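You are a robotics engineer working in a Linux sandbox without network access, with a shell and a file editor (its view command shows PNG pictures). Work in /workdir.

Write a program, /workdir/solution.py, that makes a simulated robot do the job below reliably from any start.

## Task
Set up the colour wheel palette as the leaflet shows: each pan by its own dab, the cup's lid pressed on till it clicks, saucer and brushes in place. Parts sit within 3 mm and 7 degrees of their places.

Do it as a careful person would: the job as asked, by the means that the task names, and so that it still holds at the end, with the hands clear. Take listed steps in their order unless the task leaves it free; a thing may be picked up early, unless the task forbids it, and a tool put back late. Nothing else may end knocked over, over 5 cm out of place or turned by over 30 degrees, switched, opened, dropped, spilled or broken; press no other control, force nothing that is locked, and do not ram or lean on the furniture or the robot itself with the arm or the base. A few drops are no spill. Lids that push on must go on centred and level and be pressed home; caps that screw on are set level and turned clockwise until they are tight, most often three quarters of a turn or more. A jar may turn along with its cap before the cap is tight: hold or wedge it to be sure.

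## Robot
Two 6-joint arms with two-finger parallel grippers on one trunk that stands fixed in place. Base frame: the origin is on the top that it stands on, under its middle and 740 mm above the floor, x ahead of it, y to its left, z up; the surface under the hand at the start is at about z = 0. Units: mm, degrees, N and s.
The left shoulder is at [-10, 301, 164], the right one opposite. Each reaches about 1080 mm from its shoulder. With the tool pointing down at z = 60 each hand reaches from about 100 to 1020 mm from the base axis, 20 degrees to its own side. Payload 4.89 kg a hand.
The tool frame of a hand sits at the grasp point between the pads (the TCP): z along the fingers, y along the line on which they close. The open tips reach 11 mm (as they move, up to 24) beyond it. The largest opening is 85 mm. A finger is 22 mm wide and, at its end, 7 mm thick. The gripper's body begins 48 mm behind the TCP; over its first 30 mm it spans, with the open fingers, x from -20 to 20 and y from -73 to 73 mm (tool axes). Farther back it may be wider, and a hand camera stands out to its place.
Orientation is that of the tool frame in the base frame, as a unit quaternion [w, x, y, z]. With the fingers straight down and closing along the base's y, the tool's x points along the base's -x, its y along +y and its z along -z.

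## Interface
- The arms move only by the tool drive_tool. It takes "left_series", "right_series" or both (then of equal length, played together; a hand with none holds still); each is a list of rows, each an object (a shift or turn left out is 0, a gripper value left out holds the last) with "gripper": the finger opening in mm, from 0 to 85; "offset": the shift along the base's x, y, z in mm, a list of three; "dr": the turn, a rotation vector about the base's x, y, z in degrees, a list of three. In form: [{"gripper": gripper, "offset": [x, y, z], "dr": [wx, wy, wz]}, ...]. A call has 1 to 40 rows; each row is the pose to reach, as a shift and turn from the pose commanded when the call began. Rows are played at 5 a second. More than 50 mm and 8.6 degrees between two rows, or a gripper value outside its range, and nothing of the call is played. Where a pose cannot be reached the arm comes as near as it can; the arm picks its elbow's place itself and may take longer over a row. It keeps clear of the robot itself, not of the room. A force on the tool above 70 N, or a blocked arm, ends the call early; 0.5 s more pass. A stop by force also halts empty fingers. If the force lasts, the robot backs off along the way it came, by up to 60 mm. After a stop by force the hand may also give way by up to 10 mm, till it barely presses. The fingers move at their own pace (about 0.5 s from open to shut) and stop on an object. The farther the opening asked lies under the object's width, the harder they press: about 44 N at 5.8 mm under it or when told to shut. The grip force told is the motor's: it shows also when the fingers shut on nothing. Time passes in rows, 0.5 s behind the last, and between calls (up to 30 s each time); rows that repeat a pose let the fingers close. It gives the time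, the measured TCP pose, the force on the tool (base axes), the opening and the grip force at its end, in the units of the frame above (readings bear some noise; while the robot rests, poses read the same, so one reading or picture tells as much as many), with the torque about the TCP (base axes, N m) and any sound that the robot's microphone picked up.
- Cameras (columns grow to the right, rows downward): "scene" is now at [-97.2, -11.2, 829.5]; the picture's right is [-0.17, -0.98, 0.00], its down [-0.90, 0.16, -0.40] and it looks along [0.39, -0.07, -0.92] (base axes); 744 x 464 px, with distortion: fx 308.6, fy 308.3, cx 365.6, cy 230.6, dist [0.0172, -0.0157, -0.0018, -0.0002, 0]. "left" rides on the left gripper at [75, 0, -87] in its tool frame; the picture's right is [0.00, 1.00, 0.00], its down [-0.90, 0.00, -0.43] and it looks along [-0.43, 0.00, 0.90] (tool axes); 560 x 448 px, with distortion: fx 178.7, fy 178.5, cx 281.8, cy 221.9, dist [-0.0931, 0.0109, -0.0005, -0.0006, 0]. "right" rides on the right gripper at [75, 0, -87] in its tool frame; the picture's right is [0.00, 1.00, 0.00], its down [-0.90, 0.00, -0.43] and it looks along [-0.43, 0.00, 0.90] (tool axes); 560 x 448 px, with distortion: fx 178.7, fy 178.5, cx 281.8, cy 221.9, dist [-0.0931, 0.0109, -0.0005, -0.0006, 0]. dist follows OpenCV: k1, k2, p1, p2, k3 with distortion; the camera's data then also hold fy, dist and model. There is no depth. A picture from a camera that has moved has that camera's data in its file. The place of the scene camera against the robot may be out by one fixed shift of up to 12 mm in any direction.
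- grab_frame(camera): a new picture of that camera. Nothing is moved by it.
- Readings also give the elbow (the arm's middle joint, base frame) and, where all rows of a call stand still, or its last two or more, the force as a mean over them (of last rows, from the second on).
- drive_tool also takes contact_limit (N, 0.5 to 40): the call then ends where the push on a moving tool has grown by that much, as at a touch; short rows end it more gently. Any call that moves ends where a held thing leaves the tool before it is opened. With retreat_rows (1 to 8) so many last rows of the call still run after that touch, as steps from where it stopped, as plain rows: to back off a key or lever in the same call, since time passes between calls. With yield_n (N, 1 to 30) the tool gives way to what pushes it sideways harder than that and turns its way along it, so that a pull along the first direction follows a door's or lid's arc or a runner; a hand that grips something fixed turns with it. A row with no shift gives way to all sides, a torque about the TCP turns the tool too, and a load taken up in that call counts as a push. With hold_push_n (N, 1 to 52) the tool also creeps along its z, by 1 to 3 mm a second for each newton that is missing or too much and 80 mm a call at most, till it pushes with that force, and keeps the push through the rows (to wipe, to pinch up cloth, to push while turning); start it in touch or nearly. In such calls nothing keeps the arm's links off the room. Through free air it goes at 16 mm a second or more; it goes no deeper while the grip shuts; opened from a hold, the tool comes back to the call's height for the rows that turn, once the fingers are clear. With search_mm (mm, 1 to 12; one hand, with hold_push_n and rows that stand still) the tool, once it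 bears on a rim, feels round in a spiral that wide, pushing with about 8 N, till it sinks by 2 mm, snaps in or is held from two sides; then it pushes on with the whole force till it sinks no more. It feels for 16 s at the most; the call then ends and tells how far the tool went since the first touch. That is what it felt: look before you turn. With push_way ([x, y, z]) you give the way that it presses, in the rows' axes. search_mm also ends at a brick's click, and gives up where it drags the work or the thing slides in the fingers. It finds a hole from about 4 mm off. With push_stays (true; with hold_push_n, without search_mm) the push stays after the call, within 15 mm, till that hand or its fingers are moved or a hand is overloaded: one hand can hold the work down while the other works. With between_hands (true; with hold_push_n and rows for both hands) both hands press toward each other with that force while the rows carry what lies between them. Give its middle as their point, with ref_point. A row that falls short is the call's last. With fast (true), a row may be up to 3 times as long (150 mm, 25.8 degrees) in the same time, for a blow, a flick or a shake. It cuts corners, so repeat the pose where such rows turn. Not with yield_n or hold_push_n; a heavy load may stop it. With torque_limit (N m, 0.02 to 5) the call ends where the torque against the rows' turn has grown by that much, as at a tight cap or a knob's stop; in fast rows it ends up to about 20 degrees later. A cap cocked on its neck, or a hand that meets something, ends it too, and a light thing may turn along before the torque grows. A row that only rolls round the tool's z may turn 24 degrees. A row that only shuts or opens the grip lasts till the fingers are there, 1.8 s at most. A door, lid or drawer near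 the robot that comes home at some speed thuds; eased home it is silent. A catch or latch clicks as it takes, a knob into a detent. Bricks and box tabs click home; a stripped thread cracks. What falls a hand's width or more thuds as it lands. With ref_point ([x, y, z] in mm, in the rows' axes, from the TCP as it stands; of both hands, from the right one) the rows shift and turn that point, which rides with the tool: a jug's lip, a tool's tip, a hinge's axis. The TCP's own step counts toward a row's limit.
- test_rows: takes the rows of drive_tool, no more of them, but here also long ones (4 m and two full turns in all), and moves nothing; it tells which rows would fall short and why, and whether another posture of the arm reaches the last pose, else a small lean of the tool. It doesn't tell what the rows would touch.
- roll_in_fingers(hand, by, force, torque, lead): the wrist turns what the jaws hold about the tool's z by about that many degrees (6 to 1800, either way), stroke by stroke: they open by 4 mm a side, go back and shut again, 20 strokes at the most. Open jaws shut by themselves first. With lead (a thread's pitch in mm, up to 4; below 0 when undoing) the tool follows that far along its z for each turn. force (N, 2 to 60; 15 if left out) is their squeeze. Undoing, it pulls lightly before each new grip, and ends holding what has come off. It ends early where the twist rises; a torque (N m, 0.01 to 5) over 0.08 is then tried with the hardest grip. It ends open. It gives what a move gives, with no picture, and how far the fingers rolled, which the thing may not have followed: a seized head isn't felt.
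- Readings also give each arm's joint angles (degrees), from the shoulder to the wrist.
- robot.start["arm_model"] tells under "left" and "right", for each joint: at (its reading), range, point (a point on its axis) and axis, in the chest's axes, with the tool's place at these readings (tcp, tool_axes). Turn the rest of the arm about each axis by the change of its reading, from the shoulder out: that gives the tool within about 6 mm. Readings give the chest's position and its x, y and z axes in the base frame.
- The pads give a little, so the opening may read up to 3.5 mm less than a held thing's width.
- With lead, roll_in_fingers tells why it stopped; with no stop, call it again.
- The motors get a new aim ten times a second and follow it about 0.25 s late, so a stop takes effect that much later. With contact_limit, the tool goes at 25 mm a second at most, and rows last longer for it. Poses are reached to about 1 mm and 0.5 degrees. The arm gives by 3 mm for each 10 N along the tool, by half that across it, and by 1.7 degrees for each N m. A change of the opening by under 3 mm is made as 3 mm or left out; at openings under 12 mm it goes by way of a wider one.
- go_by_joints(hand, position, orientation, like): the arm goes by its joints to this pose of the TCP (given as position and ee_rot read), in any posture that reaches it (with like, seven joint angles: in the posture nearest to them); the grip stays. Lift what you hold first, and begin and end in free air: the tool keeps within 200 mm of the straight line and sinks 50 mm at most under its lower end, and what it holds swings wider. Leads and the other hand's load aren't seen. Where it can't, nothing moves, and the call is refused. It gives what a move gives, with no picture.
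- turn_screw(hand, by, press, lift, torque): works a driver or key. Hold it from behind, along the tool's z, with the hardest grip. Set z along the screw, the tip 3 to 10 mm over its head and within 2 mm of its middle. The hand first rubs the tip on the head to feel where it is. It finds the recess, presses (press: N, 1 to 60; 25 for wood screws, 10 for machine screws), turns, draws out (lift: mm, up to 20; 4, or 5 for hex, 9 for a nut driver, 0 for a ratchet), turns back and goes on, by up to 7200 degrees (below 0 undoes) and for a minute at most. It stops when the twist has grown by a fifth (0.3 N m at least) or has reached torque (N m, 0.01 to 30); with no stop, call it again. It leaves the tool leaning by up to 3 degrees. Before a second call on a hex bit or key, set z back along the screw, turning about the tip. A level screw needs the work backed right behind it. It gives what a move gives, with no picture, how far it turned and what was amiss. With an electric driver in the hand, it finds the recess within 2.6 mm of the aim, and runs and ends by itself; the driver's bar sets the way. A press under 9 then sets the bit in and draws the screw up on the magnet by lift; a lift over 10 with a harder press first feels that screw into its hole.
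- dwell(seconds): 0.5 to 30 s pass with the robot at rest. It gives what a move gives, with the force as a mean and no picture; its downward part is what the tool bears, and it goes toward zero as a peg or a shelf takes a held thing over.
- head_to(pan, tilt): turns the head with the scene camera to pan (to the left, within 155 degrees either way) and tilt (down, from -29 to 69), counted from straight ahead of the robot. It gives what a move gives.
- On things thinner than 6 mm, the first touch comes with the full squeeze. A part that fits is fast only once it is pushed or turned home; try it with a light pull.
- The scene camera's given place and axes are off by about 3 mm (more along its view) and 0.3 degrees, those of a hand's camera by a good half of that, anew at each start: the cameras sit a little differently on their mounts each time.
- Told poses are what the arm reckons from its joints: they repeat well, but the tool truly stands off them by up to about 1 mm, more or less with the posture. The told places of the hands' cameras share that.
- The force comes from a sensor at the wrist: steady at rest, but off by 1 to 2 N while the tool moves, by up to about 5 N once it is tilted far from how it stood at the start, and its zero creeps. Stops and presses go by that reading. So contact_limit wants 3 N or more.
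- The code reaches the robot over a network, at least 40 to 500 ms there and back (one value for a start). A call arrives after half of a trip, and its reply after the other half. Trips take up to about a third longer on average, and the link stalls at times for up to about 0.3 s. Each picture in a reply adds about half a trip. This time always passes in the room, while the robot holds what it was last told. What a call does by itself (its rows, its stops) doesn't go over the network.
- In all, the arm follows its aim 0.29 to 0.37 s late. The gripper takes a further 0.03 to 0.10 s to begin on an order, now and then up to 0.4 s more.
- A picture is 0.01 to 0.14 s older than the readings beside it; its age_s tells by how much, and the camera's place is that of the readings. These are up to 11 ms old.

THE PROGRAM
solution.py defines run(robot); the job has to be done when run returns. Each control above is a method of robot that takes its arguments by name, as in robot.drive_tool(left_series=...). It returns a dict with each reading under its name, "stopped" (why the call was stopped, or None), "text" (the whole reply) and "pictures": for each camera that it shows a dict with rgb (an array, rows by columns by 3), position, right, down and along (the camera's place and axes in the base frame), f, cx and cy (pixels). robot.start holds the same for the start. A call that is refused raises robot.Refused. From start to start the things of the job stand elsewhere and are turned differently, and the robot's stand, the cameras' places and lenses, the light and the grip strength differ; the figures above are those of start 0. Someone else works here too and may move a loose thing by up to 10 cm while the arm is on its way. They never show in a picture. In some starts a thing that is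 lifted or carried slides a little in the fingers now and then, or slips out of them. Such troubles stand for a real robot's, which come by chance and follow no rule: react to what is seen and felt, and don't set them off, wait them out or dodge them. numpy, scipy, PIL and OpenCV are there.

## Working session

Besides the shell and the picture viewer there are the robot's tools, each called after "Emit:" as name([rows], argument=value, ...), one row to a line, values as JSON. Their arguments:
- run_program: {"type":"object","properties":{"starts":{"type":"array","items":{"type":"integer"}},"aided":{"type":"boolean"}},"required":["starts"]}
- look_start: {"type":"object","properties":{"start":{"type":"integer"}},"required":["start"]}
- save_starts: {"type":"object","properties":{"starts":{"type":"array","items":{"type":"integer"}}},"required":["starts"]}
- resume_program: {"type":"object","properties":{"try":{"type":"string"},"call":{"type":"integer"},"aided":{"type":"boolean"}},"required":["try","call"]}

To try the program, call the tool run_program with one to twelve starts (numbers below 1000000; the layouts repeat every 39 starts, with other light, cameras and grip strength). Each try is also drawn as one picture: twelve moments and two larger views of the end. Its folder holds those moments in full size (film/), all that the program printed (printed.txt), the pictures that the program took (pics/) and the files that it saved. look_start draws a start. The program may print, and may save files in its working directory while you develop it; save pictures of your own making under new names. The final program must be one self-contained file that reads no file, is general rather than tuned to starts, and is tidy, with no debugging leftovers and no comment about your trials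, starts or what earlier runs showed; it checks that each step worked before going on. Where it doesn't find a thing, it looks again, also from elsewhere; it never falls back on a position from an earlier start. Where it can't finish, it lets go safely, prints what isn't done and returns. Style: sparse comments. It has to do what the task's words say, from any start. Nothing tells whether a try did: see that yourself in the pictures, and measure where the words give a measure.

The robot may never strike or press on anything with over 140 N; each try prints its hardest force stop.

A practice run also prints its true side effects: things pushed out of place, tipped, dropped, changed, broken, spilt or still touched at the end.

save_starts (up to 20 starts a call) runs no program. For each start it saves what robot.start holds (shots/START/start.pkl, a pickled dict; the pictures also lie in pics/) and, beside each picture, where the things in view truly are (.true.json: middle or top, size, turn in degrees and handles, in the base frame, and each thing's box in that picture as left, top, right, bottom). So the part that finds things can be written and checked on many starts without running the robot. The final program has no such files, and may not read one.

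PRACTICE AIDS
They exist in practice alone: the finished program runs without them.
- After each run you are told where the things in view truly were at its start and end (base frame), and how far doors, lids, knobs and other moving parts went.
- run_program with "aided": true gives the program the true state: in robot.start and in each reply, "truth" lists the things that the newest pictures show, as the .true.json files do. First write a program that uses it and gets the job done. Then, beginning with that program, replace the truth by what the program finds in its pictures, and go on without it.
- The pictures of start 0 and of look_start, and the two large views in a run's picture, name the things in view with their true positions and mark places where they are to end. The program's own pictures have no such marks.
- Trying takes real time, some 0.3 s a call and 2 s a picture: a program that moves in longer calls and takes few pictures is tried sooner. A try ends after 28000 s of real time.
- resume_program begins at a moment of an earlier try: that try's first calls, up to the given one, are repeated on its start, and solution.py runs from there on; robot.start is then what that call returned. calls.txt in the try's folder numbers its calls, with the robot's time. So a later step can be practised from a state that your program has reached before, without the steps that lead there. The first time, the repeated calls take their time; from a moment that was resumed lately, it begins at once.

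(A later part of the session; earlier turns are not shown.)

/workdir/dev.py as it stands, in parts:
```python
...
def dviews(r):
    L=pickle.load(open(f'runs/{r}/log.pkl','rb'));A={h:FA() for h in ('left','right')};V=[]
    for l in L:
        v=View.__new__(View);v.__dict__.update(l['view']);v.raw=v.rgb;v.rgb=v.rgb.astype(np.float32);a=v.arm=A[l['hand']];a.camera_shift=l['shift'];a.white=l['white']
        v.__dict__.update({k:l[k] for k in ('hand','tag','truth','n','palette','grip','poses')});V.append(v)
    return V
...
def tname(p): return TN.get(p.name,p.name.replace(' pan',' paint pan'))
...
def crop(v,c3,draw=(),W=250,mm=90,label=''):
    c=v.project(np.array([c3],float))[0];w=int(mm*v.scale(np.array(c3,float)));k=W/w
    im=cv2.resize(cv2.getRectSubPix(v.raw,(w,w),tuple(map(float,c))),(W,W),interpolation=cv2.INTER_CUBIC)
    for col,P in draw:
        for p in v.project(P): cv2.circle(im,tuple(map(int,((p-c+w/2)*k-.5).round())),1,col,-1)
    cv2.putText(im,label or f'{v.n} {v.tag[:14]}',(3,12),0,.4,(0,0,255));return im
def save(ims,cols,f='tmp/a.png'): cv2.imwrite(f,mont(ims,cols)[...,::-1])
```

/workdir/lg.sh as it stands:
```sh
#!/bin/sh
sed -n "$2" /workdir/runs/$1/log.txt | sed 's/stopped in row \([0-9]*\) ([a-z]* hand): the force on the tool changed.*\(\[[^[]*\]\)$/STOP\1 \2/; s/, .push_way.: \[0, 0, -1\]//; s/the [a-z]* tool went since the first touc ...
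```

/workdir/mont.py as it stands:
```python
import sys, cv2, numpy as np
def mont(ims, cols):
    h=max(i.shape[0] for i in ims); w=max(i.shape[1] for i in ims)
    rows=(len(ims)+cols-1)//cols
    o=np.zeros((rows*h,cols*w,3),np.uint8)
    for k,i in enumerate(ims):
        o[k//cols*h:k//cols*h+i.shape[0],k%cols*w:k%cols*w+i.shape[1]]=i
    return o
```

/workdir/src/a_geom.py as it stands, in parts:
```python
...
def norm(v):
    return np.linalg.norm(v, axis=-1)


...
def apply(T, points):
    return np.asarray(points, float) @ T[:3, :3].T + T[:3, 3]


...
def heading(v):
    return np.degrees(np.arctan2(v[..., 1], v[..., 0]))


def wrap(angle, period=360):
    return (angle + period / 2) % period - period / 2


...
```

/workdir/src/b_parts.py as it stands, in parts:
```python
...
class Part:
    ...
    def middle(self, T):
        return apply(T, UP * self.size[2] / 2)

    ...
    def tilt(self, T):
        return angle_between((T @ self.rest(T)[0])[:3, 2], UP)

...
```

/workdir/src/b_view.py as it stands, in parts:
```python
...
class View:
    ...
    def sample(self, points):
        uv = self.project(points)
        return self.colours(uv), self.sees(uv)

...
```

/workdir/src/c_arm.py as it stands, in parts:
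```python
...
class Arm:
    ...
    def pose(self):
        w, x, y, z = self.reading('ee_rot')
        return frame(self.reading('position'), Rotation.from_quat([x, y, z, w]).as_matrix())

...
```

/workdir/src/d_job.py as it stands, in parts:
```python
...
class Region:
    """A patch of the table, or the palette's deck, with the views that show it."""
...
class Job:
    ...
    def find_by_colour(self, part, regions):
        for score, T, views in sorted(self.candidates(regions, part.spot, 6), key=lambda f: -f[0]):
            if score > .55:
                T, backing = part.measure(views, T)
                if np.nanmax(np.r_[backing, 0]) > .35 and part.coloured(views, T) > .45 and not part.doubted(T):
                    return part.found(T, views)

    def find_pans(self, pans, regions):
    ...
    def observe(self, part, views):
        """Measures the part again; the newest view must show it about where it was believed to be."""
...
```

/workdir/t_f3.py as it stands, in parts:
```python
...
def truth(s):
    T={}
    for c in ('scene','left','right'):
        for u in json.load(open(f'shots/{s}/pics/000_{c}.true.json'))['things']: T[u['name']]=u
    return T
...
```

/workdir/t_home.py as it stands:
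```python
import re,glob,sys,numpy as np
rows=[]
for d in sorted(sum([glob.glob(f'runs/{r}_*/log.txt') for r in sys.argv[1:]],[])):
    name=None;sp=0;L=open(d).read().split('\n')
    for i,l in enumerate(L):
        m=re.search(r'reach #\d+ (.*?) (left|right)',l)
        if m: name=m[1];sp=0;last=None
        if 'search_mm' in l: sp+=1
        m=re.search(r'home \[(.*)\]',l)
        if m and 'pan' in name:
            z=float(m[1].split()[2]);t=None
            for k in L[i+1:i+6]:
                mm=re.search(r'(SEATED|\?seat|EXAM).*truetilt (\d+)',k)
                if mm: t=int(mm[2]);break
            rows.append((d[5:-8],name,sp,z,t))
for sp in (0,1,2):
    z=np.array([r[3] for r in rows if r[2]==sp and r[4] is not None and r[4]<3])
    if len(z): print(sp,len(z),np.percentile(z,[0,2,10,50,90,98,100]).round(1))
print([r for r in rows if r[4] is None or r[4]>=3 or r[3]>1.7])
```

Emit:
run_program(starts=[35,18,28,5,0,2,4,6], aided=true)

```text
start 35: the program ran to its end; ended at 1080 s after 626 calls; force stops 0; side effects: none; picture: runs/022_start35/film.png
truly, at the start (base frame, mm): colour wheel palette middle [302.0, -20.0, 18.0], turned -90.0 degrees; blue paint pan middle [214.0, 371.0, 14.0], turned 2.0 degrees; orange paint pan middle [240.0, 293.0, 14.0], turned 11.0 degrees; black paint pan middle [174.0, 208.0, 12.0], turned -141.0 degrees; green paint pan middle [316.0, 388.0, 13.0], turned 41.0 degrees; pink paint pan middle [321.0, 281.0, 14.0], turned 84.0 degrees; grey paint pan middle [264.0, 177.0, 14.0], turned 44.0 degrees; red paint pan middle [212.0, -208.0, 12.0], turned 118.0 degrees; teal paint pan middle [178.0, -340.0, 13.0], turned -54.0 degrees; brown paint pan middle [179.0, -437.0, 12.0], turned -139.0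 degrees; yellow paint pan middle [287.0, -252.0, 14.0], turned -8.0 degrees; purple paint pan middle [237.0, -360.0, 14.0], turned -19.0 degrees; beige paint pan middle [287.0, -438.0, 12.0], turned -57.0 degrees; wash brush middle [362.0, -332.0, 76.0], turned -90.0 degrees; quill brush middle [362.0, -394.0, 76.0], turned -90.0 degrees; water cup middle [412.0, 217.0, 26.0], turned -81.0 degrees
truly, at the end (base frame, mm): colour wheel palette middle [302.0, -20.0, 18.0], turned -89.0 degrees; blue paint pan middle [241.0, -68.0, 17.0], turned -150.0 degrees; orange paint pan middle [364.0, -67.0, 17.0], turned -29.0 degrees; black paint pan middle [337.0, 31.0, 17.0], turned -120.0 degrees; green paint pan middle [240.0, 4.0, 17.0], turned -29.0 degrees; pink paint pan middle [303.0, -104.0, 17.0], turned 91.0 degrees; grey paint pan middle [364.0, 5.0, 17.0], turned 31.0 degrees; red paint pan middle [338.0, -93.0, 17.0], turned 120.0 degrees; teal paint pan middle [230.0, -32.0, 17.0], turned 1.0 degrees; brown paint pan middle [301.0, 40.0, 17.0], turned -89.0 degrees; yellow paint pan middle [374.0, -31.0, 17.0], turned 0.0 degrees; purple paint pan middle [267.0, -95.0, 17.0], turned 61.0 degrees; beige paint pan middle [266.0, 30.0, 17.0], turned -59.0 degrees; wash brush middle [337.0, -155.0, 79.0], turned -99.0 degrees; quill brush middle [270.0, -156.0, 79.0], turned -79.0 degrees; water cup middle [303.0, -32.0, 31.0], turned -83.0 degrees
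green pan: it is not where it was
brown pan: the grip missed (37.1 mm)
Everything is in its place.

start 18: the program ran to its end; ended at 758 s after 580 calls; force stops 0; side effects: none; picture: runs/022_start18/film.png
truly, at the start (base frame, mm): colour wheel palette middle [261.0, 6.0, 18.0], turned -5.0 degrees; blue paint pan middle [191.0, 327.0, 14.0], turned 172.0 degrees; orange paint pan middle [214.0, 275.0, 14.0], turned 5.0 degrees; black paint pan middle [243.0, 224.0, 14.0], turned -84.0 degrees; green paint pan middle [270.0, 388.0, 13.0], turned 93.0 degrees; pink paint pan middle [268.0, 316.0, 14.0], turned 79.0 degrees; grey paint pan middle [330.0, 170.0, 12.0], turned -177.0 degrees; red paint pan middle [181.0, -229.0, 11.0], turned -140.0 degrees; teal paint pan middle [246.0, -297.0, 14.0], turned -69.0 degrees; yellow paint pan middle [315.0, -255.0, 14.0], turned 39.0 degrees; purple paint pan middle [335.0, -326.0, 14.0], turned 83.0 degrees; beige paint pan middle [353.0, -430.0, 11.0], turned 176.0 degrees; wash brush middle [373.0, -326.0, 76.0], turned -91.0 degrees; quill brush middle [372.0, -388.0, 76.0], turned -91.0 degrees; water cup middle [379.0, 253.0, 28.0], turned 99.0 degrees; glazed saucer middle [387.0, -230.0, 15.0], turned 120.0 degrees
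truly, at the end (base frame, mm): colour wheel palette middle [261.0, 6.0, 18.0], turned -5.0 degrees; blue paint pan middle [303.0, -61.0, 17.0], turned 115.0 degrees; orange paint pan middle [313.0, 64.0, 17.0], turned -125.0 degrees; black paint pan middle [214.0, 46.0, 17.0], turned -35.0 degrees; green paint pan middle [231.0, -54.0, 17.0], turned 55.0 degrees; pink paint pan middle [344.0, -1.0, 17.0], turned 175.0 degrees; grey paint pan middle [242.0, 70.0, 17.0], turned 115.0 degrees; red paint pan middle [338.0, 35.0, 17.0], turned -155.0 degrees; teal paint pan middle [267.0, -67.0, 17.0], turned -95.0 degrees; brown paint pan middle [201.0, 11.0, 17.0], turned -6.0 degrees; yellow paint pan middle [279.0, 76.0, 17.0], turned 84.0 degrees; purple paint pan middle [332.0, -37.0, 17.0], turned -36.0 degrees; beige paint pan middle [208.0, -26.0, 17.0], turned -155.0 degrees; wash brush middle [399.0, 27.0, 79.0], turned -97.0 degrees; quill brush middle [393.0, -39.0, 79.0], turned -97.0 degrees; water cup middle [273.0, 5.0, 31.0], turned 93.0 degrees
Everything is in its place.

start 28: the program ran to its end; ended at 844 s after 576 calls; force stops 0; side effects: none; picture: runs/022_start28/film.png
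truly, at the start (base frame, mm): colour wheel palette middle [253.0, -40.0, 18.0], turned -11.0 degrees; blue paint pan middle [246.0, 352.0, 14.0], turned -143.0 degrees; orange paint pan middle [230.0, 261.0, 14.0], turned 17.0 degrees; black paint pan middle [250.0, 160.0, 13.0], turned 105.0 degrees; green paint pan middle [292.0, 386.0, 12.0], turned -88.0 degrees; pink paint pan middle [289.0, 271.0, 14.0], turned 0.0 degrees; grey paint pan middle [301.0, 170.0, 14.0], turned 100.0 degrees; red paint pan middle [241.0, -294.0, 14.0], turned 109.0 degrees; teal paint pan middle [231.0, -368.0, 14.0], turned -55.0 degrees; brown paint pan middle [250.0, -435.0, 14.0], turned 166.0 degrees; yellow paint pan middle [297.0, -278.0, 14.0], turned -7.0 degrees; purple paint pan middle [303.0, -365.0, 14.0], turned -156.0 degrees; beige paint pan middle [329.0, -418.0, 14.0], turned 95.0 degrees; wash brush middle [373.0, -357.0, 76.0], turned -89.0 degrees; quill brush middle [374.0, -419.0, 76.0], turned -89.0 degrees; water cup middle [366.0, 204.0, 28.0], turned -89.0 degrees
truly, at the end (base frame, mm): colour wheel palette middle [254.0, -41.0, 18.0], turned -10.0 degrees; blue paint pan middle [290.0, -111.0, 17.0], turned -70.0 degrees; orange paint pan middle [311.0, 12.0, 17.0], turned 50.0 degrees; black paint pan middle [210.0, 3.0, 17.0], turned -40.0 degrees; green paint pan middle [219.0, -99.0, 17.0], turned 50.0 degrees; pink paint pan middle [336.0, -56.0, 17.0], turned -10.0 degrees; grey paint pan middle [241.0, 25.0, 17.0], turned 110.0 degrees; red paint pan middle [332.0, -19.0, 17.0], turned 20.0 degrees; teal paint pan middle [253.0, -114.0, 17.0], turned -100.0 degrees; brown paint pan middle [194.0, -31.0, 17.0], turned 170.0 degrees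; yellow paint pan middle [278.0, 27.0, 17.0], turned 79.0 degrees; purple paint pan middle [320.0, -89.0, 17.0], turned 140.0 degrees; beige paint pan middle [198.0, -69.0, 17.0], turned 20.0 degrees; wash brush middle [392.0, -32.0, 79.0], turned -101.0 degrees; quill brush middle [382.0, -97.0, 79.0], turned -79.0 degrees; water cup middle [265.0, -43.0, 31.0], turned -78.0 degrees
purple pan: the fingers met something
pink pan: it is not where it was
Everything is in its place.

start 5: the program ran to its end; ended at 760 s after 576 calls; force stops 0; side effects: none; picture: runs/022_start5/film.png
truly, at the start (base frame, mm): colour wheel palette middle [316.0, -18.0, 18.0], turned -91.0 degrees; blue paint pan middle [212.0, 390.0, 13.0], turned -41.0 degrees; orange paint pan middle [178.0, 252.0, 13.0], turned -25.0 degrees; black paint pan middle [237.0, 224.0, 14.0], turned 158.0 degrees; green paint pan middle [259.0, 330.0, 14.0], turned -54.0 degrees; pink paint pan middle [287.0, 280.0, 14.0], turned -1.0 degrees; grey paint pan middle [287.0, 212.0, 14.0], turned 4.0 degrees; red paint pan middle [197.0, -213.0, 8.0], turned -142.0 degrees; teal paint pan middle [214.0, -342.0, 14.0], turned -16.0 degrees; brown paint pan middle [233.0, -414.0, 14.0], turned 89.0 degrees; yellow paint pan middle [272.0, -295.0, 14.0], turned 79.0 degrees; purple paint pan middle [316.0, -343.0, 14.0], turned -36.0 degrees; beige paint pan middle [280.0, -415.0, 14.0], turned 7.0 degrees; wash brush middle [358.0, -364.0, 76.0], turned -94.0 degrees; quill brush middle [354.0, -426.0, 76.0], turned -94.0 degrees; water cup middle [379.0, 196.0, 28.0], turned 5.0 degrees
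truly, at the end (base frame, mm): colour wheel palette middle [313.0, -19.0, 18.0], turned -92.0 degrees; blue paint pan middle [249.0, -65.0, 17.0], turned 28.0 degrees; orange paint pan middle [374.0, -68.0, 17.0], turned -32.0 degrees; black paint pan middle [351.0, 31.0, 17.0], turned -122.0 degrees; green paint pan middle [251.0, 7.0, 17.0], turned -32.0 degrees; pink paint pan middle [311.0, -102.0, 17.0], turned -91.0 degrees; grey paint pan middle [376.0, 4.0, 17.0], turned -152.0 degrees; red paint pan middle [347.0, -94.0, 17.0], turned -62.0 degrees; teal paint pan middle [240.0, -28.0, 17.0], turned -2.0 degrees; brown paint pan middle [315.0, 41.0, 17.0], turned 88.0 degrees; yellow paint pan middle [384.0, -33.0, 17.0], turned -2.0 degrees; purple paint pan middle [275.0, -92.0, 17.0], turned 58.0 degrees; beige paint pan middle [279.0, 32.0, 17.0], turned 118.0 degrees; wash brush middle [343.0, -155.0, 79.0], turned -85.0 degrees; quill brush middle [276.0, -153.0, 79.0], turned -86.0 degrees; water cup middle [313.0, -31.0, 31.0], turned 13.0 degrees
yellow pan: the looks at it do not agree
Everything is in its place.

start 0: the program ran to its end; ended at 850 s after 575 calls; force stops 0; side effects: none; picture: runs/022_start0/film.png
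truly, at the start (base frame, mm): colour wheel palette middle [226.0, -9.0, 18.0], turned -1.0 degrees; blue paint pan middle [203.0, 404.0, 12.0], turned 172.0 degrees; orange paint pan middle [178.0, 287.0, 12.0], turned -69.0 degrees; black paint pan middle [188.0, 211.0, 14.0], turned -74.0 degrees; green paint pan middle [260.0, 332.0, 14.0], turned -49.0 degrees; pink paint pan middle [314.0, 292.0, 14.0], turned -154.0 degrees; grey paint pan middle [307.0, 163.0, 8.0], turned -5.0 degrees; red paint pan middle [215.0, -206.0, 11.0], turned 0.0 degrees; teal paint pan middle [171.0, -291.0, 11.0], turned -107.0 degrees; brown paint pan middle [187.0, -422.0, 14.0], turned -23.0 degrees; yellow paint pan middle [301.0, -208.0, 12.0], turned 101.0 degrees; purple paint pan middle [246.0, -331.0, 14.0], turned -68.0 degrees; beige paint pan middle [293.0, -437.0, 11.0], turned 168.0 degrees; wash brush middle [362.0, -332.0, 76.0], turned -90.0 degrees; quill brush middle [362.0, -394.0, 76.0], turned -90.0 degrees; water cup middle [412.0, 261.0, 27.0], turned -38.0 degrees
truly, at the end (base frame, mm): colour wheel palette middle [225.0, -7.0, 18.0], turned -1.0 degrees; blue paint pan middle [272.0, -70.0, 17.0], turned -61.0 degrees; orange paint pan middle [274.0, 54.0, 17.0], turned -121.0 degrees; black paint pan middle [175.0, 30.0, 17.0], turned -31.0 degrees; green paint pan middle [200.0, -69.0, 17.0], turned -120.0 degrees; pink paint pan middle [309.0, -9.0, 17.0], turned 179.0 degrees; grey paint pan middle [201.0, 55.0, 17.0], turned -61.0 degrees; red paint pan middle [300.0, 27.0, 17.0], turned 29.0 degrees; teal paint pan middle [236.0, -79.0, 17.0], turned -91.0 degrees; brown paint pan middle [165.0, -7.0, 17.0], turned -1.0 degrees; yellow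 paint pan middle [238.0, 64.0, 17.0], turned 89.0 degrees; purple paint pan middle [299.0, -45.0, 17.0], turned -31.0 degrees; beige paint pan middle [175.0, -43.0, 17.0], turned -150.0 degrees; wash brush middle [361.0, 25.0, 79.0], turned -90.0 degrees; quill brush middle [361.0, -42.0, 79.0], turned -90.0 degrees; water cup middle [237.0, -7.0, 31.0], turned -13.0 degrees
Everything is in its place.

start 2: the program ran to its end; ended at 894 s after 571 calls; force stops 0; side effects: none; picture: runs/022_start2/film.png
truly, at the start (base frame, mm): colour wheel palette middle [301.0, -118.0, 18.0], turned -80.0 degrees; blue paint pan middle [177.0, 299.0, 8.0], turned 53.0 degrees; orange paint pan middle [217.0, 180.0, 14.0], turned 2.0 degrees; black paint pan middle [217.0, 112.0, 14.0], turned 12.0 degrees; green paint pan middle [281.0, 280.0, 14.0], turned 158.0 degrees; pink paint pan middle [323.0, 226.0, 14.0], turned -51.0 degrees; grey paint pan middle [317.0, 99.0, 14.0], turned 122.0 degrees; red paint pan middle [189.0, -347.0, 14.0], turned -158.0 degrees; teal paint pan middle [217.0, -420.0, 14.0], turned -12.0 degrees; brown paint pan middle [218.0, -508.0, 14.0], turned -50.0 degrees; yellow paint pan middle [267.0, -344.0, 14.0], turned 132.0 degrees; purple paint pan middle [272.0, -456.0, 14.0], turned -98.0 degrees; beige paint pan middle [340.0, -538.0, 11.0], turned 15.0 degrees; wash brush middle [362.0, -432.0, 76.0], turned -90.0 degrees; quill brush middle [362.0, -494.0, 76.0], turned -90.0 degrees; water cup middle [397.0, 131.0, 28.0], turned 28.0 degrees
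truly, at the end (base frame, mm): colour wheel palette middle [298.0, -120.0, 18.0], turned -80.0 degrees; blue paint pan middle [245.0, -177.0, 17.0], turned -140.0 degrees; orange paint pan middle [368.0, -156.0, 17.0], turned -20.0 degrees; black paint pan middle [326.0, -64.0, 17.0], turned 69.0 degrees; green paint pan middle [233.0, -106.0, 17.0], turned 160.0 degrees; pink paint pan middle [313.0, -202.0, 17.0], turned 100.0 degrees; grey paint pan middle [356.0, -85.0, 17.0], turned 40.0 degrees; red paint pan middle [346.0, -186.0, 17.0], turned -50.0 degrees; teal paint pan middle [230.0, -143.0, 17.0], turned 10.0 degrees; brown paint pan middle [288.0, -60.0, 17.0], turned -81.0 degrees; yellow paint pan middle [371.0, -120.0, 17.0], turned -170.0 degrees; purple paint pan middle [276.0, -199.0, 17.0], turned -110.0 degrees; beige paint pan middle [255.0, -76.0, 17.0], turned 130.0 degrees; wash brush middle [354.0, -248.0, 79.0], turned -91.0 degrees; quill brush middle [288.0, -260.0, 79.0], turned -50.0 degrees; water cup middle [300.0, -132.0, 31.0], turned -12.0 degrees
brown pan: it does not go in
Everything is in its place.

start 4: the program ran to its end; ended at 700 s after 530 calls; force stops 0; side effects: none; picture: runs/022_start4/film.png
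truly, at the start (base frame, mm): colour wheel palette middle [309.0, -87.0, 18.0], turned -88.0 degrees; blue paint pan middle [221.0, 339.0, 12.0], turned 97.0 degrees; orange paint pan middle [185.0, 247.0, 14.0], turned -132.0 degrees; black paint pan middle [179.0, 176.0, 14.0], turned 69.0 degrees; green paint pan middle [280.0, 290.0, 14.0], turned -16.0 degrees; pink paint pan middle [332.0, 191.0, 14.0], turned 93.0 degrees; grey paint pan middle [324.0, 134.0, 14.0], turned -80.0 degrees; red paint pan middle [244.0, -346.0, 14.0], turned -102.0 degrees; teal paint pan middle [233.0, -410.0, 14.0], turned -121.0 degrees; brown paint pan middle [211.0, -482.0, 14.0], turned 130.0 degrees; yellow paint pan middle [300.0, -333.0, 14.0], turned 20.0 degrees; purple paint pan middle [293.0, -385.0, 14.0], turned 0.0 degrees; beige paint pan middle [303.0, -452.0, 14.0], turned 19.0 degrees; wash brush middle [369.0, -385.0, 76.0], turned -81.0 degrees; quill brush middle [378.0, -446.0, 76.0], turned -81.0 degrees; water cup middle [382.0, 117.0, 28.0], turned 7.0 degrees
truly, at the end (base frame, mm): colour wheel palette middle [309.0, -87.0, 18.0], turned -90.0 degrees; blue paint pan middle [246.0, -135.0, 17.0], turned -150.0 degrees; orange paint pan middle [371.0, -134.0, 17.0], turned 150.0 degrees; black paint pan middle [344.0, -36.0, 17.0], turned 60.0 degrees; green paint pan middle [247.0, -63.0, 17.0], turned -30.0 degrees; pink paint pan middle [309.0, -170.0, 17.0], turned 90.0 degrees; grey paint pan middle [371.0, -62.0, 17.0], turned -149.0 degrees; red paint pan middle [345.0, -160.0, 17.0], turned -60.0 degrees; teal paint pan middle [237.0, -99.0, 17.0], turned 1.0 degrees; brown paint pan middle [308.0, -27.0, 17.0], turned -90.0 degrees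; yellow paint pan middle [380.0, -98.0, 17.0], turned 0.0 degrees; purple paint pan middle [273.0, -161.0, 17.0], turned 61.0 degrees; beige paint pan middle [273.0, -36.0, 17.0], turned -60.0 degrees; wash brush middle [343.0, -221.0, 79.0], turned -90.0 degrees; quill brush middle [277.0, -222.0, 79.0], turned -30.0 degrees; water cup middle [309.0, -99.0, 31.0], turned -9.0 degrees
Everything is in its place.

start 6: the program ran to its end; ended at 1294 s after 844 calls; force stops 0; side effects: none; picture: runs/022_start6/film.png
truly, at the start (base frame, mm): colour wheel palette middle [300.0, -10.0, 18.0], turned 98.0 degrees; blue paint pan middle [236.0, 339.0, 14.0], turned -71.0 degrees; orange paint pan middle [217.0, 280.0, 14.0], turned 2.0 degrees; black paint pan middle [243.0, 231.0, 14.0], turned -94.0 degrees; green paint pan middle [287.0, 348.0, 14.0], turned -13.0 degrees; pink paint pan middle [287.0, 280.0, 14.0], turned -1.0 degrees; grey paint pan middle [287.0, 212.0, 14.0], turned 4.0 degrees; red paint pan middle [190.0, -253.0, 14.0], turned 26.0 degrees; teal paint pan middle [236.0, -324.0, 14.0], turned -118.0 degrees; brown paint pan middle [243.0, -380.0, 14.0], turned -67.0 degrees; yellow paint pan middle [270.0, -247.0, 14.0], turned 127.0 degrees; purple paint pan middle [308.0, -324.0, 14.0], turned -54.0 degrees; beige paint pan middle [284.0, -438.0, 11.0], turned -38.0 degrees; wash brush middle [362.0, -332.0, 76.0], turned -90.0 degrees; quill brush middle [362.0, -394.0, 76.0], turned -90.0 degrees; water cup middle [372.0, 202.0, 28.0], turned -72.0 degrees
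truly, at the end (base frame, mm): colour wheel palette middle [300.0, -12.0, 18.0], turned 98.0 degrees; blue paint pan middle [355.0, 45.0, 17.0], turned -142.0 degrees; orange paint pan middle [231.0, 27.0, 17.0], turned -22.0 degrees; black paint pan middle [241.0, -45.0, 17.0], turned 38.0 degrees; green paint pan middle [365.0, -27.0, 17.0], turned -22.0 degrees; pink paint pan middle [287.0, 71.0, 17.0], turned -82.0 degrees; grey paint pan middle [272.0, -67.0, 17.0], turned 69.0 degrees; red paint pan middle [254.0, 57.0, 17.0], turned 128.0 degrees; teal paint pan middle [370.0, 10.0, 17.0], turned 9.0 degrees; brown paint pan middle [309.0, -71.0, 17.0], turned -82.0 degrees; yellow paint pan middle [227.0, -10.0, 17.0], turned -172.0 degrees; purple paint pan middle [325.0, 67.0, 17.0], turned 68.0 degrees; beige paint pan middle [343.0, -57.0, 17.0], turned -52.0 degrees; wash brush middle [247.0, 117.0, 79.0], turned -33.0 degrees; quill brush middle [313.0, 127.0, 79.0], turned -92.0 degrees; water cup middle [299.0, -1.0, 31.0], turned -94.0 degrees
grey pan: it is not where it was
grey pan: it is not where it was
grey pan: it is not where it was
black pan: it is not where it was
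black pan: it is not where it was
black pan: it is not where it was
black pan: no grip can be reached
black pan: it is not where it was
black pan: no grip can be reached
black pan: it is not where it was
black pan: it is not where it was
Everything is in its place.
```

```bash
cd /workdir; grep -H "FINAL\|NOT SEATED" runs/022_*/log.txt | cut -c6-170; python3 t_home.py 022; n=$(grep -n '!!' runs/022_start6/log.txt | head -1 | cut -d: -f1); ./lg.sh 022_start6 "$((n-3)),$((n+62))p" 150 | grep -v '    #'
```

```text
022_start35/log.txt: 249.2   !!NOT SEATED blue pan [1.3 0.9 3.2] [242.1 -68.6  20.2] t9 err [ 0.1 -0.6  0.2] y0 truetilt 12 [91. 89.] 1.27
022_start35/log.txt: 252.1   !!NOT SEATED blue pan [1.4 0.9 3.2] [242.2 -68.6  20.2] t9 err [ 0.2 -0.6  0.2] y0 truetilt 12 [90. 89. 89.] 1.25
022_start35/log.txt: 264.0   !!NOT SEATED blue pan [1.4 1.5 3. ] [241.4 -68.   20. ] t13 err [-0.6 -0.  -0. ] y0 truetilt 12 [87. 88.] 1.22
022_start35/log.txt: 266.9   !!NOT SEATED blue pan [1.3 1.7 3.2] [241.3 -67.8  20.2] t14 err [-0.7  0.2  0.2] y0 truetilt 12 [84. 85. 87.] 1.12
022_start6/log.txt:1293.9 FINAL off grey pan [241.2 -43.5  17. ] t0 err [-30.8  23.5   0. ] y-31 truetilt 0
022_start6/log.txt:1293.9 FINAL off black pan [271.2 -65.7  17. ] t0 err [ 30.2 -20.7   0. ] y30 truetilt 0
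022_start6/log.txt:1293.9 FINAL off cup [297.6   1.3  31. ] t0 err [-1.4  2.3  0. ] y0 truetilt 0
0 70 [-0.9 -0.5 -0.3  0.3  1.   1.5  1.7]
1 26 [-1.2 -0.6  0.   0.6  1.4  2.1  2.2]
[('022_start2', 'pink pan', 1, 2.2, 0), ('022_start35', 'blue pan', 1, 3.0, 12), ('022_start4', 'brown pan', 1, 2.0, 0)]
 399.4   EXAM ok teal pan [-0.   0.1  0.4] [369.6  10.5  17.4] t0 err [-0.4  0.5  0.4] y-1 truetilt 0 [86. 87.] 1.18
 407.0   obs [287.2 214.7  18.9] t0 err [0.2 2.7 4.9] y-0 truetilt 0 b [62. 42. 71.] c 1.14
 411.4 reach #306 grey pan left [287.2 214.7  41.2   3.8   0.   -0. ] slant 0 22.0 True
 411.4 !! observe grey pan it is not where it was
 435.0 survey [297.1  -1.1  98.4] [array([ 0.7,  2.2, -0.7]), array([-1.5, -1.5, -1.2])] lost [] 
      grey pan [287.3 214.4  19.3] t0 err [0.3 2.4 5.3] y-0 truetilt 0
 442.9   obs [287.3 214.6  18.5] t0 err [0.3 2.6 4.5] y0 truetilt 0 b [64. 62. 68.] c 1.15
 447.5 reach #331 grey pan left [287.3 214.6  40.9   4.1   0.    0. ] slant 0 22.0 True
 447.5 !! observe grey pan it is not where it was
 470.9 survey [297.5  -0.9  98.5] [array([ 0.7,  2.2, -0.7]), array([-1.5, -1.5, -1.2])] lost [] 
      grey pan [293.9 192.2  12.4] t0 err [  6.9 -19.8  -1.6] y-2 truetilt 0
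 478.8   obs [293.9 192.8  13.7] t0 err [  6.9 -19.2  -0.3] y-3 truetilt 0 b [28. 46. 45.] c 1.05
 483.2 reach #356 grey pan left [293.9 192.8  36.1   1.2  -0.   -0. ] slant 0 22.0 True
 483.2 !! observe grey pan it is not where it was
 506.5 survey [297.4  -0.7  98.5] [array([ 0.7,  2.2, -0.7]), array([-1.5, -1.5, -1.2])] lost [] 
      grey pan [242.2 231.3  14.8] t0 err [-44.8  19.3   0.8] y82 truetilt 0 
      black pan [263.  -86.2  13.7] t38 err [  20.  -317.2   -0.3] y76 truetilt 0
 517.8   obs [242.2 231.9  14.6] t0 err [-44.8  19.9   0.6] y82 truetilt 0 b [85. 74. 81.] c 1.02
 522.4 reach #382 grey pan left [ 242.2  231.9   36.  -183.8   -0.    -0.1] slant 0 34.0 True
 522.4   obs [242.5 231.9  13.8] t0 err [-44.5  19.9  -0.2] y82 truetilt 0 b [87. 69.] c 0.76
 528.3   picked 34.0 16.1 [-0.3 -0.2 29.3]
 533.4   in hand [ 0.8  0.7 29.5] [241.1 -43.7  45.2] t1 err [ -45.9 -255.7   31.2] y35 truetilt 0 pal [298.6   1.3  98.5]
 537.9   home [-0.1 -0.3 -0. ]
 543.6   EXAM ok grey pan [ 0.  -0.2  0.2] [242.3 -43.6  17.2] t0 err [ -44.7 -255.6    3.2] y34 truetilt 0 [79. 85.] 1.01
 553.7 !! observe black pan it is not where it was
 580.2 survey [299.2   0.4  98.3] [array([ 0.7,  2.2, -0.7]), array([-1.5, -1.5, -1.2])] lost [] 
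      black pan [263.7 -87.4  13.9] t38 err [ 21.7 -42.4  -3.1] y-58 truetilt 0
 588.6 !! observe black pan it is not where it was
 614.6 survey [299.    0.1  98.3] [array([ 0.7,  2.2, -0.7]), array([-1.5, -1.5, -1.2])] lost [] 
      black pan [ 289.  -111.8   13.1] t161 err [ 47.  -66.8  -3.9] y-73 truetilt 0
 630.5 !! observe black pan it is not where it was
 655.2 survey [299.1  -0.2  98.3] [array([ 0.7,  2.2, -0.7]), array([-1.5, -1.5, -1.2])] lost ['black pan']
 698.0 survey [299.7  -0.5  98.3] [array([ 0.7,  2.2, -0.7]), array([-1.5, -1.5, -1.2])] lost [] 
      black pan [271.4 -65.7   5.9] t180 err [ 29.4 -20.7 -11.1] y30 truetilt 0
 698.0 !! pick black pan no grip can be reached
 734.1 survey [299.1   0.1  98.3] [array([ 0.7,  2.2, -0.7]), array([-1.5, -1.5, -1.2])] lost [] 
      black pan [ 289.3 -111.9   13. ] t163 err [ 47.3 -66.9  -4. ] y-76 truetilt 0
 749.6 !! observe black pan it is not where it was
 773.6 survey [299.2   0.1  98.3] [array([ 0.7,  2.2, -0.7]), array([-1.5, -1.5, -1.2])] lost ['black pan']
 816.5 survey [299.5  -0.3  98.3] [array([ 0.7,  2.2, -0.7]), array([-1.5, -1.5, -1.2])] lost [] 
      black pan [271.4 -66.1   5. ] t180 err [ 29.4 -21.1 -12. ] y31 truetilt 0
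 816.5 !! pick black pan no grip can be reached
 837.8   obs [ 243.6 -379.4   14. ] t0 err [0.6 0.6 0. ] y0 truetilt 0 b [86. 83. 91.] c 1.01
 844.0 reach #550 brown pan right [ 246.7 -378.    37.1   23.1   -6.3   14.7] slant 16 34.0 True
 844.0   obs [ 243.7 -379.3   14. ] t0 err [ 0.7  0.7 -0. ] y-0 truetilt 0 b [92. 88.] c 1.25
 849.8   picked 34.0 17.2 [-5.1 -0.1 30.5]
 852.8   in hand [-5.8 -0.  30.5] [310.4 -71.   43.9] t0 err [ 1.4  0.  -0.1] y0 truetilt 0 pal [298.9   0.4  98.4]
 859.5   home [ 0.3 -0.   0.3]
 866.6   EXAM ok brown pan [-0.3  0.6  0.9] [308.9 -70.5  17.9] t0 err [0.9 0.5 0.9] y1 truetilt 0 [87. 88.] 1.18
 872.8   obs [370.7 202.7  28.1] t0 err [-1.3  0.7  0.1] y0 truetilt 0 b [86. 76. 77.] c 0.95
 876.2 reach #578 cup left [370.7 202.6  49.7 140.    0.2   0. ] slant 0 48.0 True
 876.2   obs [370.7 202.9  28.4] t0 err [-1.3  0.9  0.4] y0 truetilt 0 b [78. 69.] c 1.0
```

```bash
cd /workdir && cat > t1.py <<'E'
from dev import *
V=dviews('022_start6');p=PARTS['grey pan'];ims=[]
for v in V:
    if v.n<400 and v.hand=='left' and (v.n<25 or v.n>300) and v.sample(np.array([[287,212,20.]]))[1].all() and norm(v.origin-[287,212,20])<330:
        T=v.poses['grey pan'];d=[((255,0,0),apply(T,p.solid))] if T is not None else []
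        ims.append(crop(v,[287,212,20],d,W=200,mm=110))
save(ims[:24],6)
for v in V:
    if v.n in(308,309,307,306,305,304,303): print(v.n,v.tag,v.origin)
E
python3 t1.py; grep -n "PAINTS" -A16 src/b_palette.py src/b_view.py | grep -v "^--" | cut -d- -f3- | head -30
```

```text
307 pick grey pan [210.26 213.22 153.64]
src/b_palette.py:5:PAINTS = {  # in the leaflet's order: direction on the wheel, hue, saturation, lightness against the surroundings
    'red': (30, 0, .35, -.3), 'orange': (60, 24, .31, -.12), 'yellow': (90, 51, .27, .03),
    'blue': (300, -130, .26, -.27), 'purple': (330, -90, .175, -.27), 'pink': (0, -30, .14, .12),
    'beige': (210, 39, .106, .13), 'green': (240, 116, .205, -.35), 'teal': (270, -178, .21, -.2),
    'grey': (120, -131, .026, -.12), 'black': (150, -127, .01, -.77), 'brown': (180, 19, .165, -.5)}
EMPTY_WELL, BARE_WHITE = (38, .028, -.3), (0, 0., .35)
PALETTE_TOP, WELL_FLOOR, SOCKET_TOP = 15., 9., 36.
DAB = (99.5, 6.9, 16.3)


def palette_outline():
    """Points and outward normals of the dabs' rims in the palette's frame."""
    circle = ring(1, count=14)
    points = [(circle * [DAB[1], DAB[2], 0] + [DAB[0], 0, PALETTE_TOP]) @ yawed(a).T for a in range(0, 360, 30)]
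    normals = [unit(circle * [DAB[2], DAB[1], 0]) @ yawed(a).T for a in range(0, 360, 30)]
    return np.vstack(points), np.vstack(normals)

src/b_palette.py:35:    for angle, hue, saturation, _ in PAINTS.values():
        if saturation > .13:
            along, across = np.moveaxis(colour @ yawed(hue)[:2, :2], -1, 0)
            match = np.clip((along - abs(across)) / .06, 0, 1).astype(np.float32)
            maps.append((angle, np.pad(cv2.GaussianBlur(match, (0, 0), 1.), 40)))
    best = (0, None)
    for yaw in range(0, 360, 4):
        total = 0
        for angle, match in maps:
            i, j = 40 + np.round(yawed(yaw + angle)[:2, 0] * DAB[0] / step).astype(int)
            total = total + match[j:j + len(ys), i:i + len(xs)]
        j, i = np.unravel_index(total.argmax(), total.shape)
        if total[j, i] / len(maps) > best[0]:
```

View /workdir/tmp/a.png

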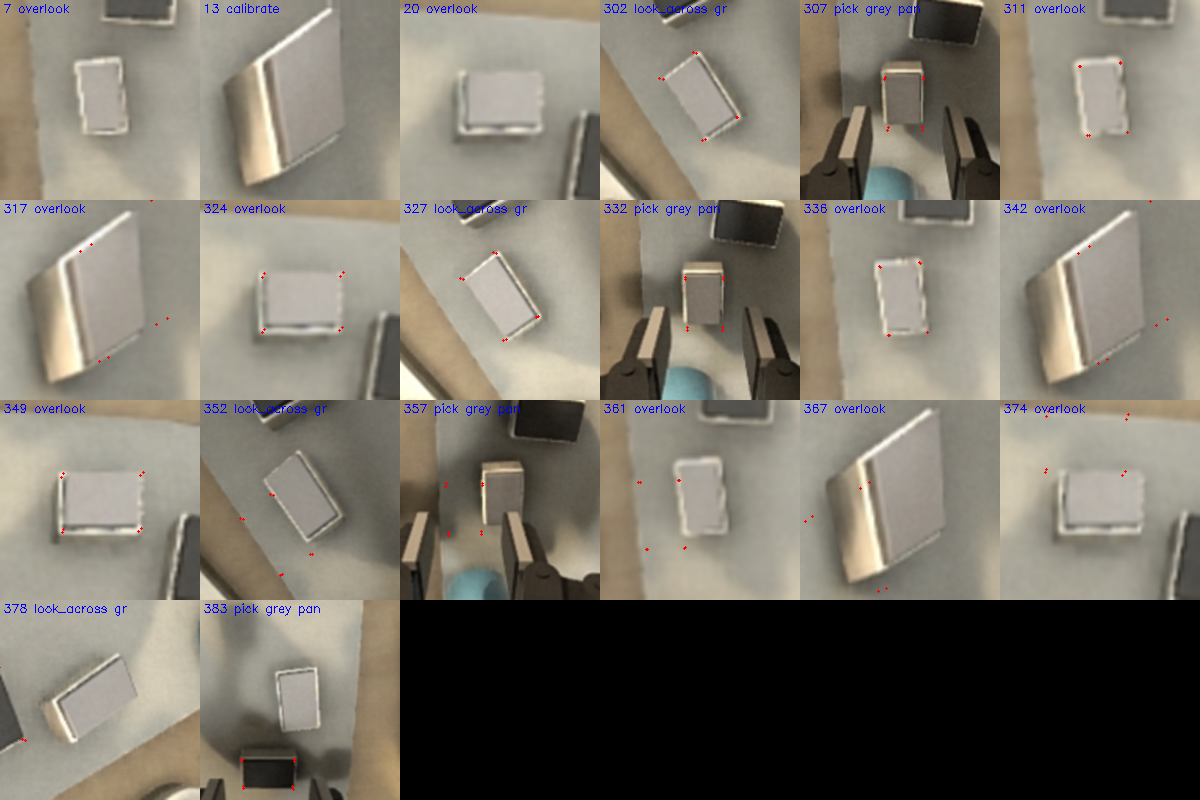

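```bash
cd /workdir && cat src/b_view.py; cat t_fit3.py | head -60
```

```text
# ---------------------------------------------------------------- pictures

def cuboid(xs, ys, zs):
    return np.array([(x, y, z) for x in xs for y in ys for z in zs], float)


def plane(xs, ys, z):
    return np.stack(np.broadcast_arrays(xs[None], ys[:, None], z), -1)


class View:
    """A picture with its camera; arm is the one that carries the camera, if any."""

    def __init__(self, picture, arm=None):
        self.rgb = cv2.GaussianBlur(picture['rgb'].astype(np.float32), (0, 0), .45)
        u, _, v = np.linalg.svd(np.array([picture[key] for key in ('right', 'down', 'along')], float))
        self.axes, self.place, self.arm = u @ v, np.array(picture['position'], float), arm
        self.focal = np.array([picture['f'], picture.get('fy', picture['f'])])
        self.centre = np.array([picture['cx'], picture['cy']])
        self.dist = np.array(picture.get('dist', [0] * 5), float)
        self.open = np.zeros(self.rgb.shape[:2], np.uint8)
        self.open[3:-3, 3:-3] = 1
        if arm:
            self.tool = arm.pose
            self.mask_fingers(arm.reading('opening'))

    def mask_fingers(self, width):
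        tip, half = fingertip(width), width / 2 + 1
        for s in (-1, 1):
            finger = cuboid((-11.5, 11.5), (s * half, s * (half + 7.5)), (tip - 42, tip + .5))
            links = np.array([(18, half + 8, tip - 40), (14, half + 24, tip - 48), (-14, half + 24, tip - 44),
                              (-14, half + 8, tip - 26), (-20, half, tip - 42), (20, half, tip - 42),
                              (16, half + 36, -66), (25, half + 36, -95), (25, 10, -95)]) * [1, s, 1]
            for points in (finger, links):
                self.mask(apply(self.tool, points))
        self.mask(apply(self.tool, np.vstack([cuboid([12], (-32, 32), [-47]), cuboid([40], (-40, 40), [-92])])))

    def mask(self, points):
        cv2.fillConvexPoly(self.open, cv2.convexHull(self.project(points).round().astype(np.int32)), 0)

    @property
    def origin(self):
        return self.place + self.tool[:3, :3] @ self.arm.camera_shift if self.arm else self.place

    def project(self, points):
        local = (points - self.origin) @ self.axes.T
        xy = local[..., :2] / np.maximum(local[..., 2:], norm(local[..., :2])[..., None] / 3 + 1e-6)
        x, y = xy[..., 0], xy[..., 1]
        r = np.minimum(x * x + y * y, 5)
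        k1, k2, p1, p2, k3 = self.dist
        gain = 1 + r * (k1 + r * (k2 + r * k3))
        bent = [x * gain + 2 * p1 * x * y + p2 * (r + 2 * x * x), y * gain + p1 * (r + 2 * y * y) + 2 * p2 * x * y]
        return np.stack(bent, -1) * self.focal + self.centre

    @staticmethod
    def lookup(image, uv, how):
        uv = uv.astype(np.float32)
        flat = uv.reshape(-1, uv.shape[-2], 2)
        return cv2.remap(image, flat, None, how).reshape(uv.shape[:-1] + image.shape[2:])

    def colours(self, uv):
        return self.lookup(self.rgb, uv, cv2.INTER_LINEAR) / np.float32(self.arm.white if self.arm else 1)

    def sees(self, uv):
        return self.lookup(self.open, uv, cv2.INTER_NEAREST) > 0

    def sample(self, points):
        uv = self.project(points)
        return self.colours(uv), self.sees(uv)

    def scale(self, point):
        """Pixels per mm at that point."""
        return self.focal[0] / norm(point - self.origin)

    def top_view(self, xs, ys, z):
        return self.sample(plane(xs, ys, z))

    def edges(self, uv, normals, reach, slope):
        """Along each normal, the offset and strength of the best edge; slope rates colour steps."""
        steps = np.arange(-reach - 1, reach + 1.01, 1 / 3)
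        line = uv[:, None] + steps[None, :, None] * normals[:, None]
        colours = self.colours(line)
        strength = slope(colours[:, :-4], colours[:, 4:])
        steps = steps[2:-2]
        left, middle, right = strength[:, :-2], strength[:, 1:-1], strength[:, 2:]
        tops = np.where((middle >= left) & (middle >= right), middle, 0)
        best = (np.arange(len(uv)), (tops * (1 - .5 * (steps[1:-1] / (reach + 1)) ** 2)).argmax(1))
        curve = np.minimum(left[best] - 2 * middle[best] + right[best], -1e-9)
        offset = steps[1:-1][best[1]] + np.clip((left[best] - right[best]) / curve / 2, -1, 1) / 3
        seen = self.sees(uv) & self.sees(uv + normals * (offset[:, None] + 1))
        return offset, np.maximum(tops[best], 0), seen


def whitening(inner, outer):
    """How much whiter it gets from the inner colour to the outer one."""
    return (outer.min(-1) - inner.min(-1)) / (inner.mean(-1) + outer.mean(-1) + 30) * 2


def tint(rgb):
    """Colour without its brightness, as two opponent channels."""
    r, g, b = np.moveaxis(rgb / (rgb.sum(-1, keepdims=True) + 25), -1, 0)
    return np.stack([(2 * r - g - b) / 2, (g - b) * .866], -1)


def shades(rgb):
    """Tint and log brightness, weighted so that distances between colours compare."""
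    return np.concatenate([2.5 * tint(rgb), np.log(rgb.mean(-1, keepdims=True) + 20)], -1)


def hue_match(rgb, hue, full):
    """0 to 1: how far the colour leans toward the hue (an angle); 1 from the saturation full on."""
    along, across = np.moveaxis(tint(rgb) @ yawed(hue)[:2, :2], -1, 0)
    return np.clip((along - 2 * abs(across)) / full, 0, 1)


def seen_colours(views, points):
    return np.vstack([rgb[seen] for rgb, seen in (view.sample(points) for view in views)])


def peaks(score, xs, ys, count, apart):
    """The highest places of a map as (value, x, y, index), at least apart cells from each other."""
    score, found = np.array(score, np.float32), []
    for _ in range(count):
        j, i = np.unravel_index(score.argmax(), score.shape)
        found.append((score[j, i], xs[i], ys[j], (j, i)))
        cv2.circle(score, (int(i), int(j)), apart, -9, -1)
    return found


def fit_edges(views, outline, start, slope, reaches, prior, floor=.03):
    """Moves a model until its outlines lie on edges in the views.

    outline(view, x) gives the image normals and a function that maps parameters to the outline's pixels.
    Returns the parameters and, for each view, how well each visible outline point is backed by an edge.
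    """
    x = np.array(start, float)
    for reach in reaches:
        matches = []
        for view in views:
            pixels, normals, unit_length = outline(view, x)
            uv = pixels(x)
            span = max(reach * unit_length, 1.4)
            offset, strength, seen = view.edges(uv, normals, span, slope)
            weight = seen * strength / (strength + floor)
            matches.append((pixels, normals, uv + offset[:, None] * normals, weight, seen, span))
        for _ in range(3):
            def misses(x):
                return np.concatenate([dot(m[0](x) - m[2], m[1]) for m in matches] + [prior(x)])

            miss = misses(x)
            slopes = np.stack([(misses(x + d) - miss) * 100 for d in np.eye(len(x)) / 100], 1)
            weights = np.concatenate([m[3] / (1 + (dot(m[0](x) - m[2], m[1]) * 3.5 / m[5]) ** 2) for m in matches])
            weighted = slopes.T * np.r_[weights, np.ones(len(miss) - len(weights))]
            x = x - np.linalg.solve(weighted @ slopes + .003 * np.eye(len(x)), weighted @ miss)
    return x, [(m[3] * np.exp(-(dot(m[0](x) - m[2], m[1]) / .8) ** 2))[m[4]] for m in matches]
from t_fit2 import *
import t_fit2,t_fit
t_fit.PT=40
t_fit2.__dict__.update(KT=3,LW=1,SM=3,SH=.7)
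want=[('start12','brown'),('start20','red'),('start32','black'),('start29','blue'),('start12','beige'),('start20','green'),('start20','yellow'),('start32','blue')]
ims=[]
for r,n,u,S in D:
    if (r[9:],n.split()[0]) in want:
        T0=frame(np.r_[u['centre'][:2],4],yawed(u['yaw']))
        T,b=fit_solid(S,T0,lib.CAKE,sm(mk(cake_colour(S,T0),3)),(4,3,2,1,1),prior)
        print(r,n,u['centre'],u['tilt'],apply(T,[0,0,8])-u['centre'],round(tilt(T)))
        for v in S:
            c=v.project(np.array([u['centre']]))[0].round();k=int(np.clip(4.5/v.scale(T[:3,3]),2,7));w=190//k
            im=cv2.resize(cv2.getRectSubPix(v.raw,(w,w),tuple(map(float,c))),None,fx=k,fy=k,interpolation=cv2.INTER_CUBIC)
            im=(255*(im/255.)**.7).astype(np.uint8)
            for col,P in (((255,0,0),apply(T,lib.CAKE[1::2])),((0,255,0),apply(frame(np.array(u['centre'])-[0,0,8],yawed(u['yaw'])),lib.CAKE[1::2]))):
              for p in v.project(P):
                q=((p-c+(w-1)/2+.5)*k-.5).round().astype(int);cv2.circle(im,tuple(map(int,q)),2,col,-1)
            cv2.putText(im,f"{r[14:]} {n[:5]} {u['tilt']}",(5,15),0,.5,(0,0,255));ims.append(im)
cv2.imwrite('tmp/a.png',mont(ims,8)[...,::-1])
```

```bash
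cd /workdir && nproc && cat > t_chain.py <<'E'
from dev import *
import os
from multiprocessing import Pool
if os.environ.get('PATCH'): exec(open(os.environ['PATCH']).read())
class Rb:
    class Refused(Exception): pass
    start={}
def mkjob(V):
    job=Job(Rb());v=[v for v in V if v.tag=='overlook '];job.palette=next(v for v in V if v.tag.startswith('look_across')).palette;job.middle_y=job.palette[1,3];job.surveys=1
    first=[]
    for x in V:
        if x.tag.startswith('look_across'): break
        first.append(x)
    regions=[]
    for h,s in (('left',1),('right',-1)):
        W=[x for x in first if x.hand==h and x.tag.startswith('overlook')]
        regions.append(Region([W[0],W[-1]],(315,job.middle_y+s*260),(255,300),False))
    return job,regions,first
def one(r):
    V=dviews(r[5:]);job,regions,first=mkjob(V);out=[]
    for p in job.parts:
        if not isinstance(p,Pan): job.find_by_colour(p,regions)
    pans=[p for p in job.parts if isinstance(p,Pan)];job.find_pans(pans,regions)
    for p in pans:
        u=first[-1].truth.get(tname(p))
        if not u: continue
        if p.lost: out.append((r[5:],p.name,0,99,99,99,0,0,0,0));continue
        def rec(k,ok,b=0): out.append((r[5:],p.name,k,*(p.middle(p.pose)-u['centre']),p.tilt(p.pose)-u['tilt'],abs(wrap(heading(p.pose[:3,0])-u['yaw'],180)),ok,b))
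        rec(0,1)
        a=next((v for v in V if v.tag=='look_across '+p.name),None);b=next((v for v in V if v.tag=='pick '+p.name),None)
        if not a or not b or b.n-a.n>12 or norm(np.array(b.truth[tname(p)]['centre'])-u['centre'])>1.2: continue
        for k,W in ((1,p.views+[a]),(2,[a,b])):
            try: job.observe(p,W);rec(k,1)
            except Trouble: rec(k,0);break
    return out
if __name__=='__main__':
    runs=sorted(sum([glob.glob(f'runs/{a}*') for a in sys.argv[1:]],[]));runs=[r for r in runs if os.path.exists(r+'/log.pkl')]
    with Pool(4) as P: R=sum(P.map(one,runs),[])
    for k in range(3):
        A=np.array([r[3:] for r in R if r[2]==k]);xy=norm(A[:,:2])
        print(k,len(A),'fail',(A[:,5]==0).sum(),'xy',np.percentile(xy,[50,90,98,100]),'z',np.percentile(A[:,2],[0,2,50,98,100]),'tilt',np.percentile(abs(A[:,3]),[50,90,98,100]),'yaw',np.percentile(A[:,4],[90,100]))
    for r in R:
        if r[2]==0 and norm(np.array(r[3:6]))>5 or r[2]>0 and(not r[8] or norm(np.array(r[3:6]))>(4,2.6)[r[2]-1]): print(r[:3],np.array(r[3:9]).round(1))
E
time python3 t_chain.py 019 021 022
```

```text
2
0 288 fail 0 xy [ 0.9   1.81  2.61 15.27] z [-5.62 -3.6  -0.51  3.09  7.06] tilt [ 0.02  3.6  15.07 29.94] yaw [1.12 4.45]
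1 277 fail 1 xy [ 0.96  1.72  2.32 15.27] z [-3.35 -2.44  0.06  2.5   6.7 ] tilt [ 0.04  2.85 13.48 19.94] yaw [0.75 3.9 ]
2 276 fail 1 xy [0.99 1.67 2.03 2.74] z [-3.14 -1.63  0.05  1.39  4.85] tilt [ 0.11  5.02 10.64 17.99] yaw [0.8  2.07]
('019_start48', 'grey pan', 0) [-1.3 -0.9 -5.6 15.4  0.1  1. ]
('019_start57', 'grey pan', 0) [-0.5 15.3  6.7  2.7  0.3  1. ]
('019_start57', 'grey pan', 1) [-0.5 15.3  6.7  2.7  0.3  0. ]
('019_start62', 'beige pan', 2) [-0.3 -1.5 -3.1 -6.   2.1  1. ]
('019_start71', 'yellow pan', 0) [ -1.1   4.   -3.1 -15.    1.3   1. ]
('021_start101', 'grey pan', 2) [ 0.9 -1.4  3.3  0.   0.4  1. ]
('021_start42', 'beige pan', 2) [  1.1  -2.1  -2.8 -18.    1.    1. ]
('021_start42', 'green pan', 2) [-0.1  1.3 -2.4  0.   0.1  1. ]
('022_start2', 'beige pan', 0) [ -0.8  -0.7   5.2 -20.    1.    1. ]
('022_start4', 'pink pan', 0) [-1.   0.7 -4.9  0.   0.8  1. ]
('022_start6', 'grey pan', 0) [0.6 2.7 7.1 0.  0.1 1. ]
('022_start6', 'grey pan', 1) [0.1 2.7 4.9 0.  0.2 1. ]
('022_start6', 'grey pan', 2) [0.1 2.7 4.9 0.  0.2 0. ]
real	1m43.791s
user	3m16.127s
sys	0m8.448s
```

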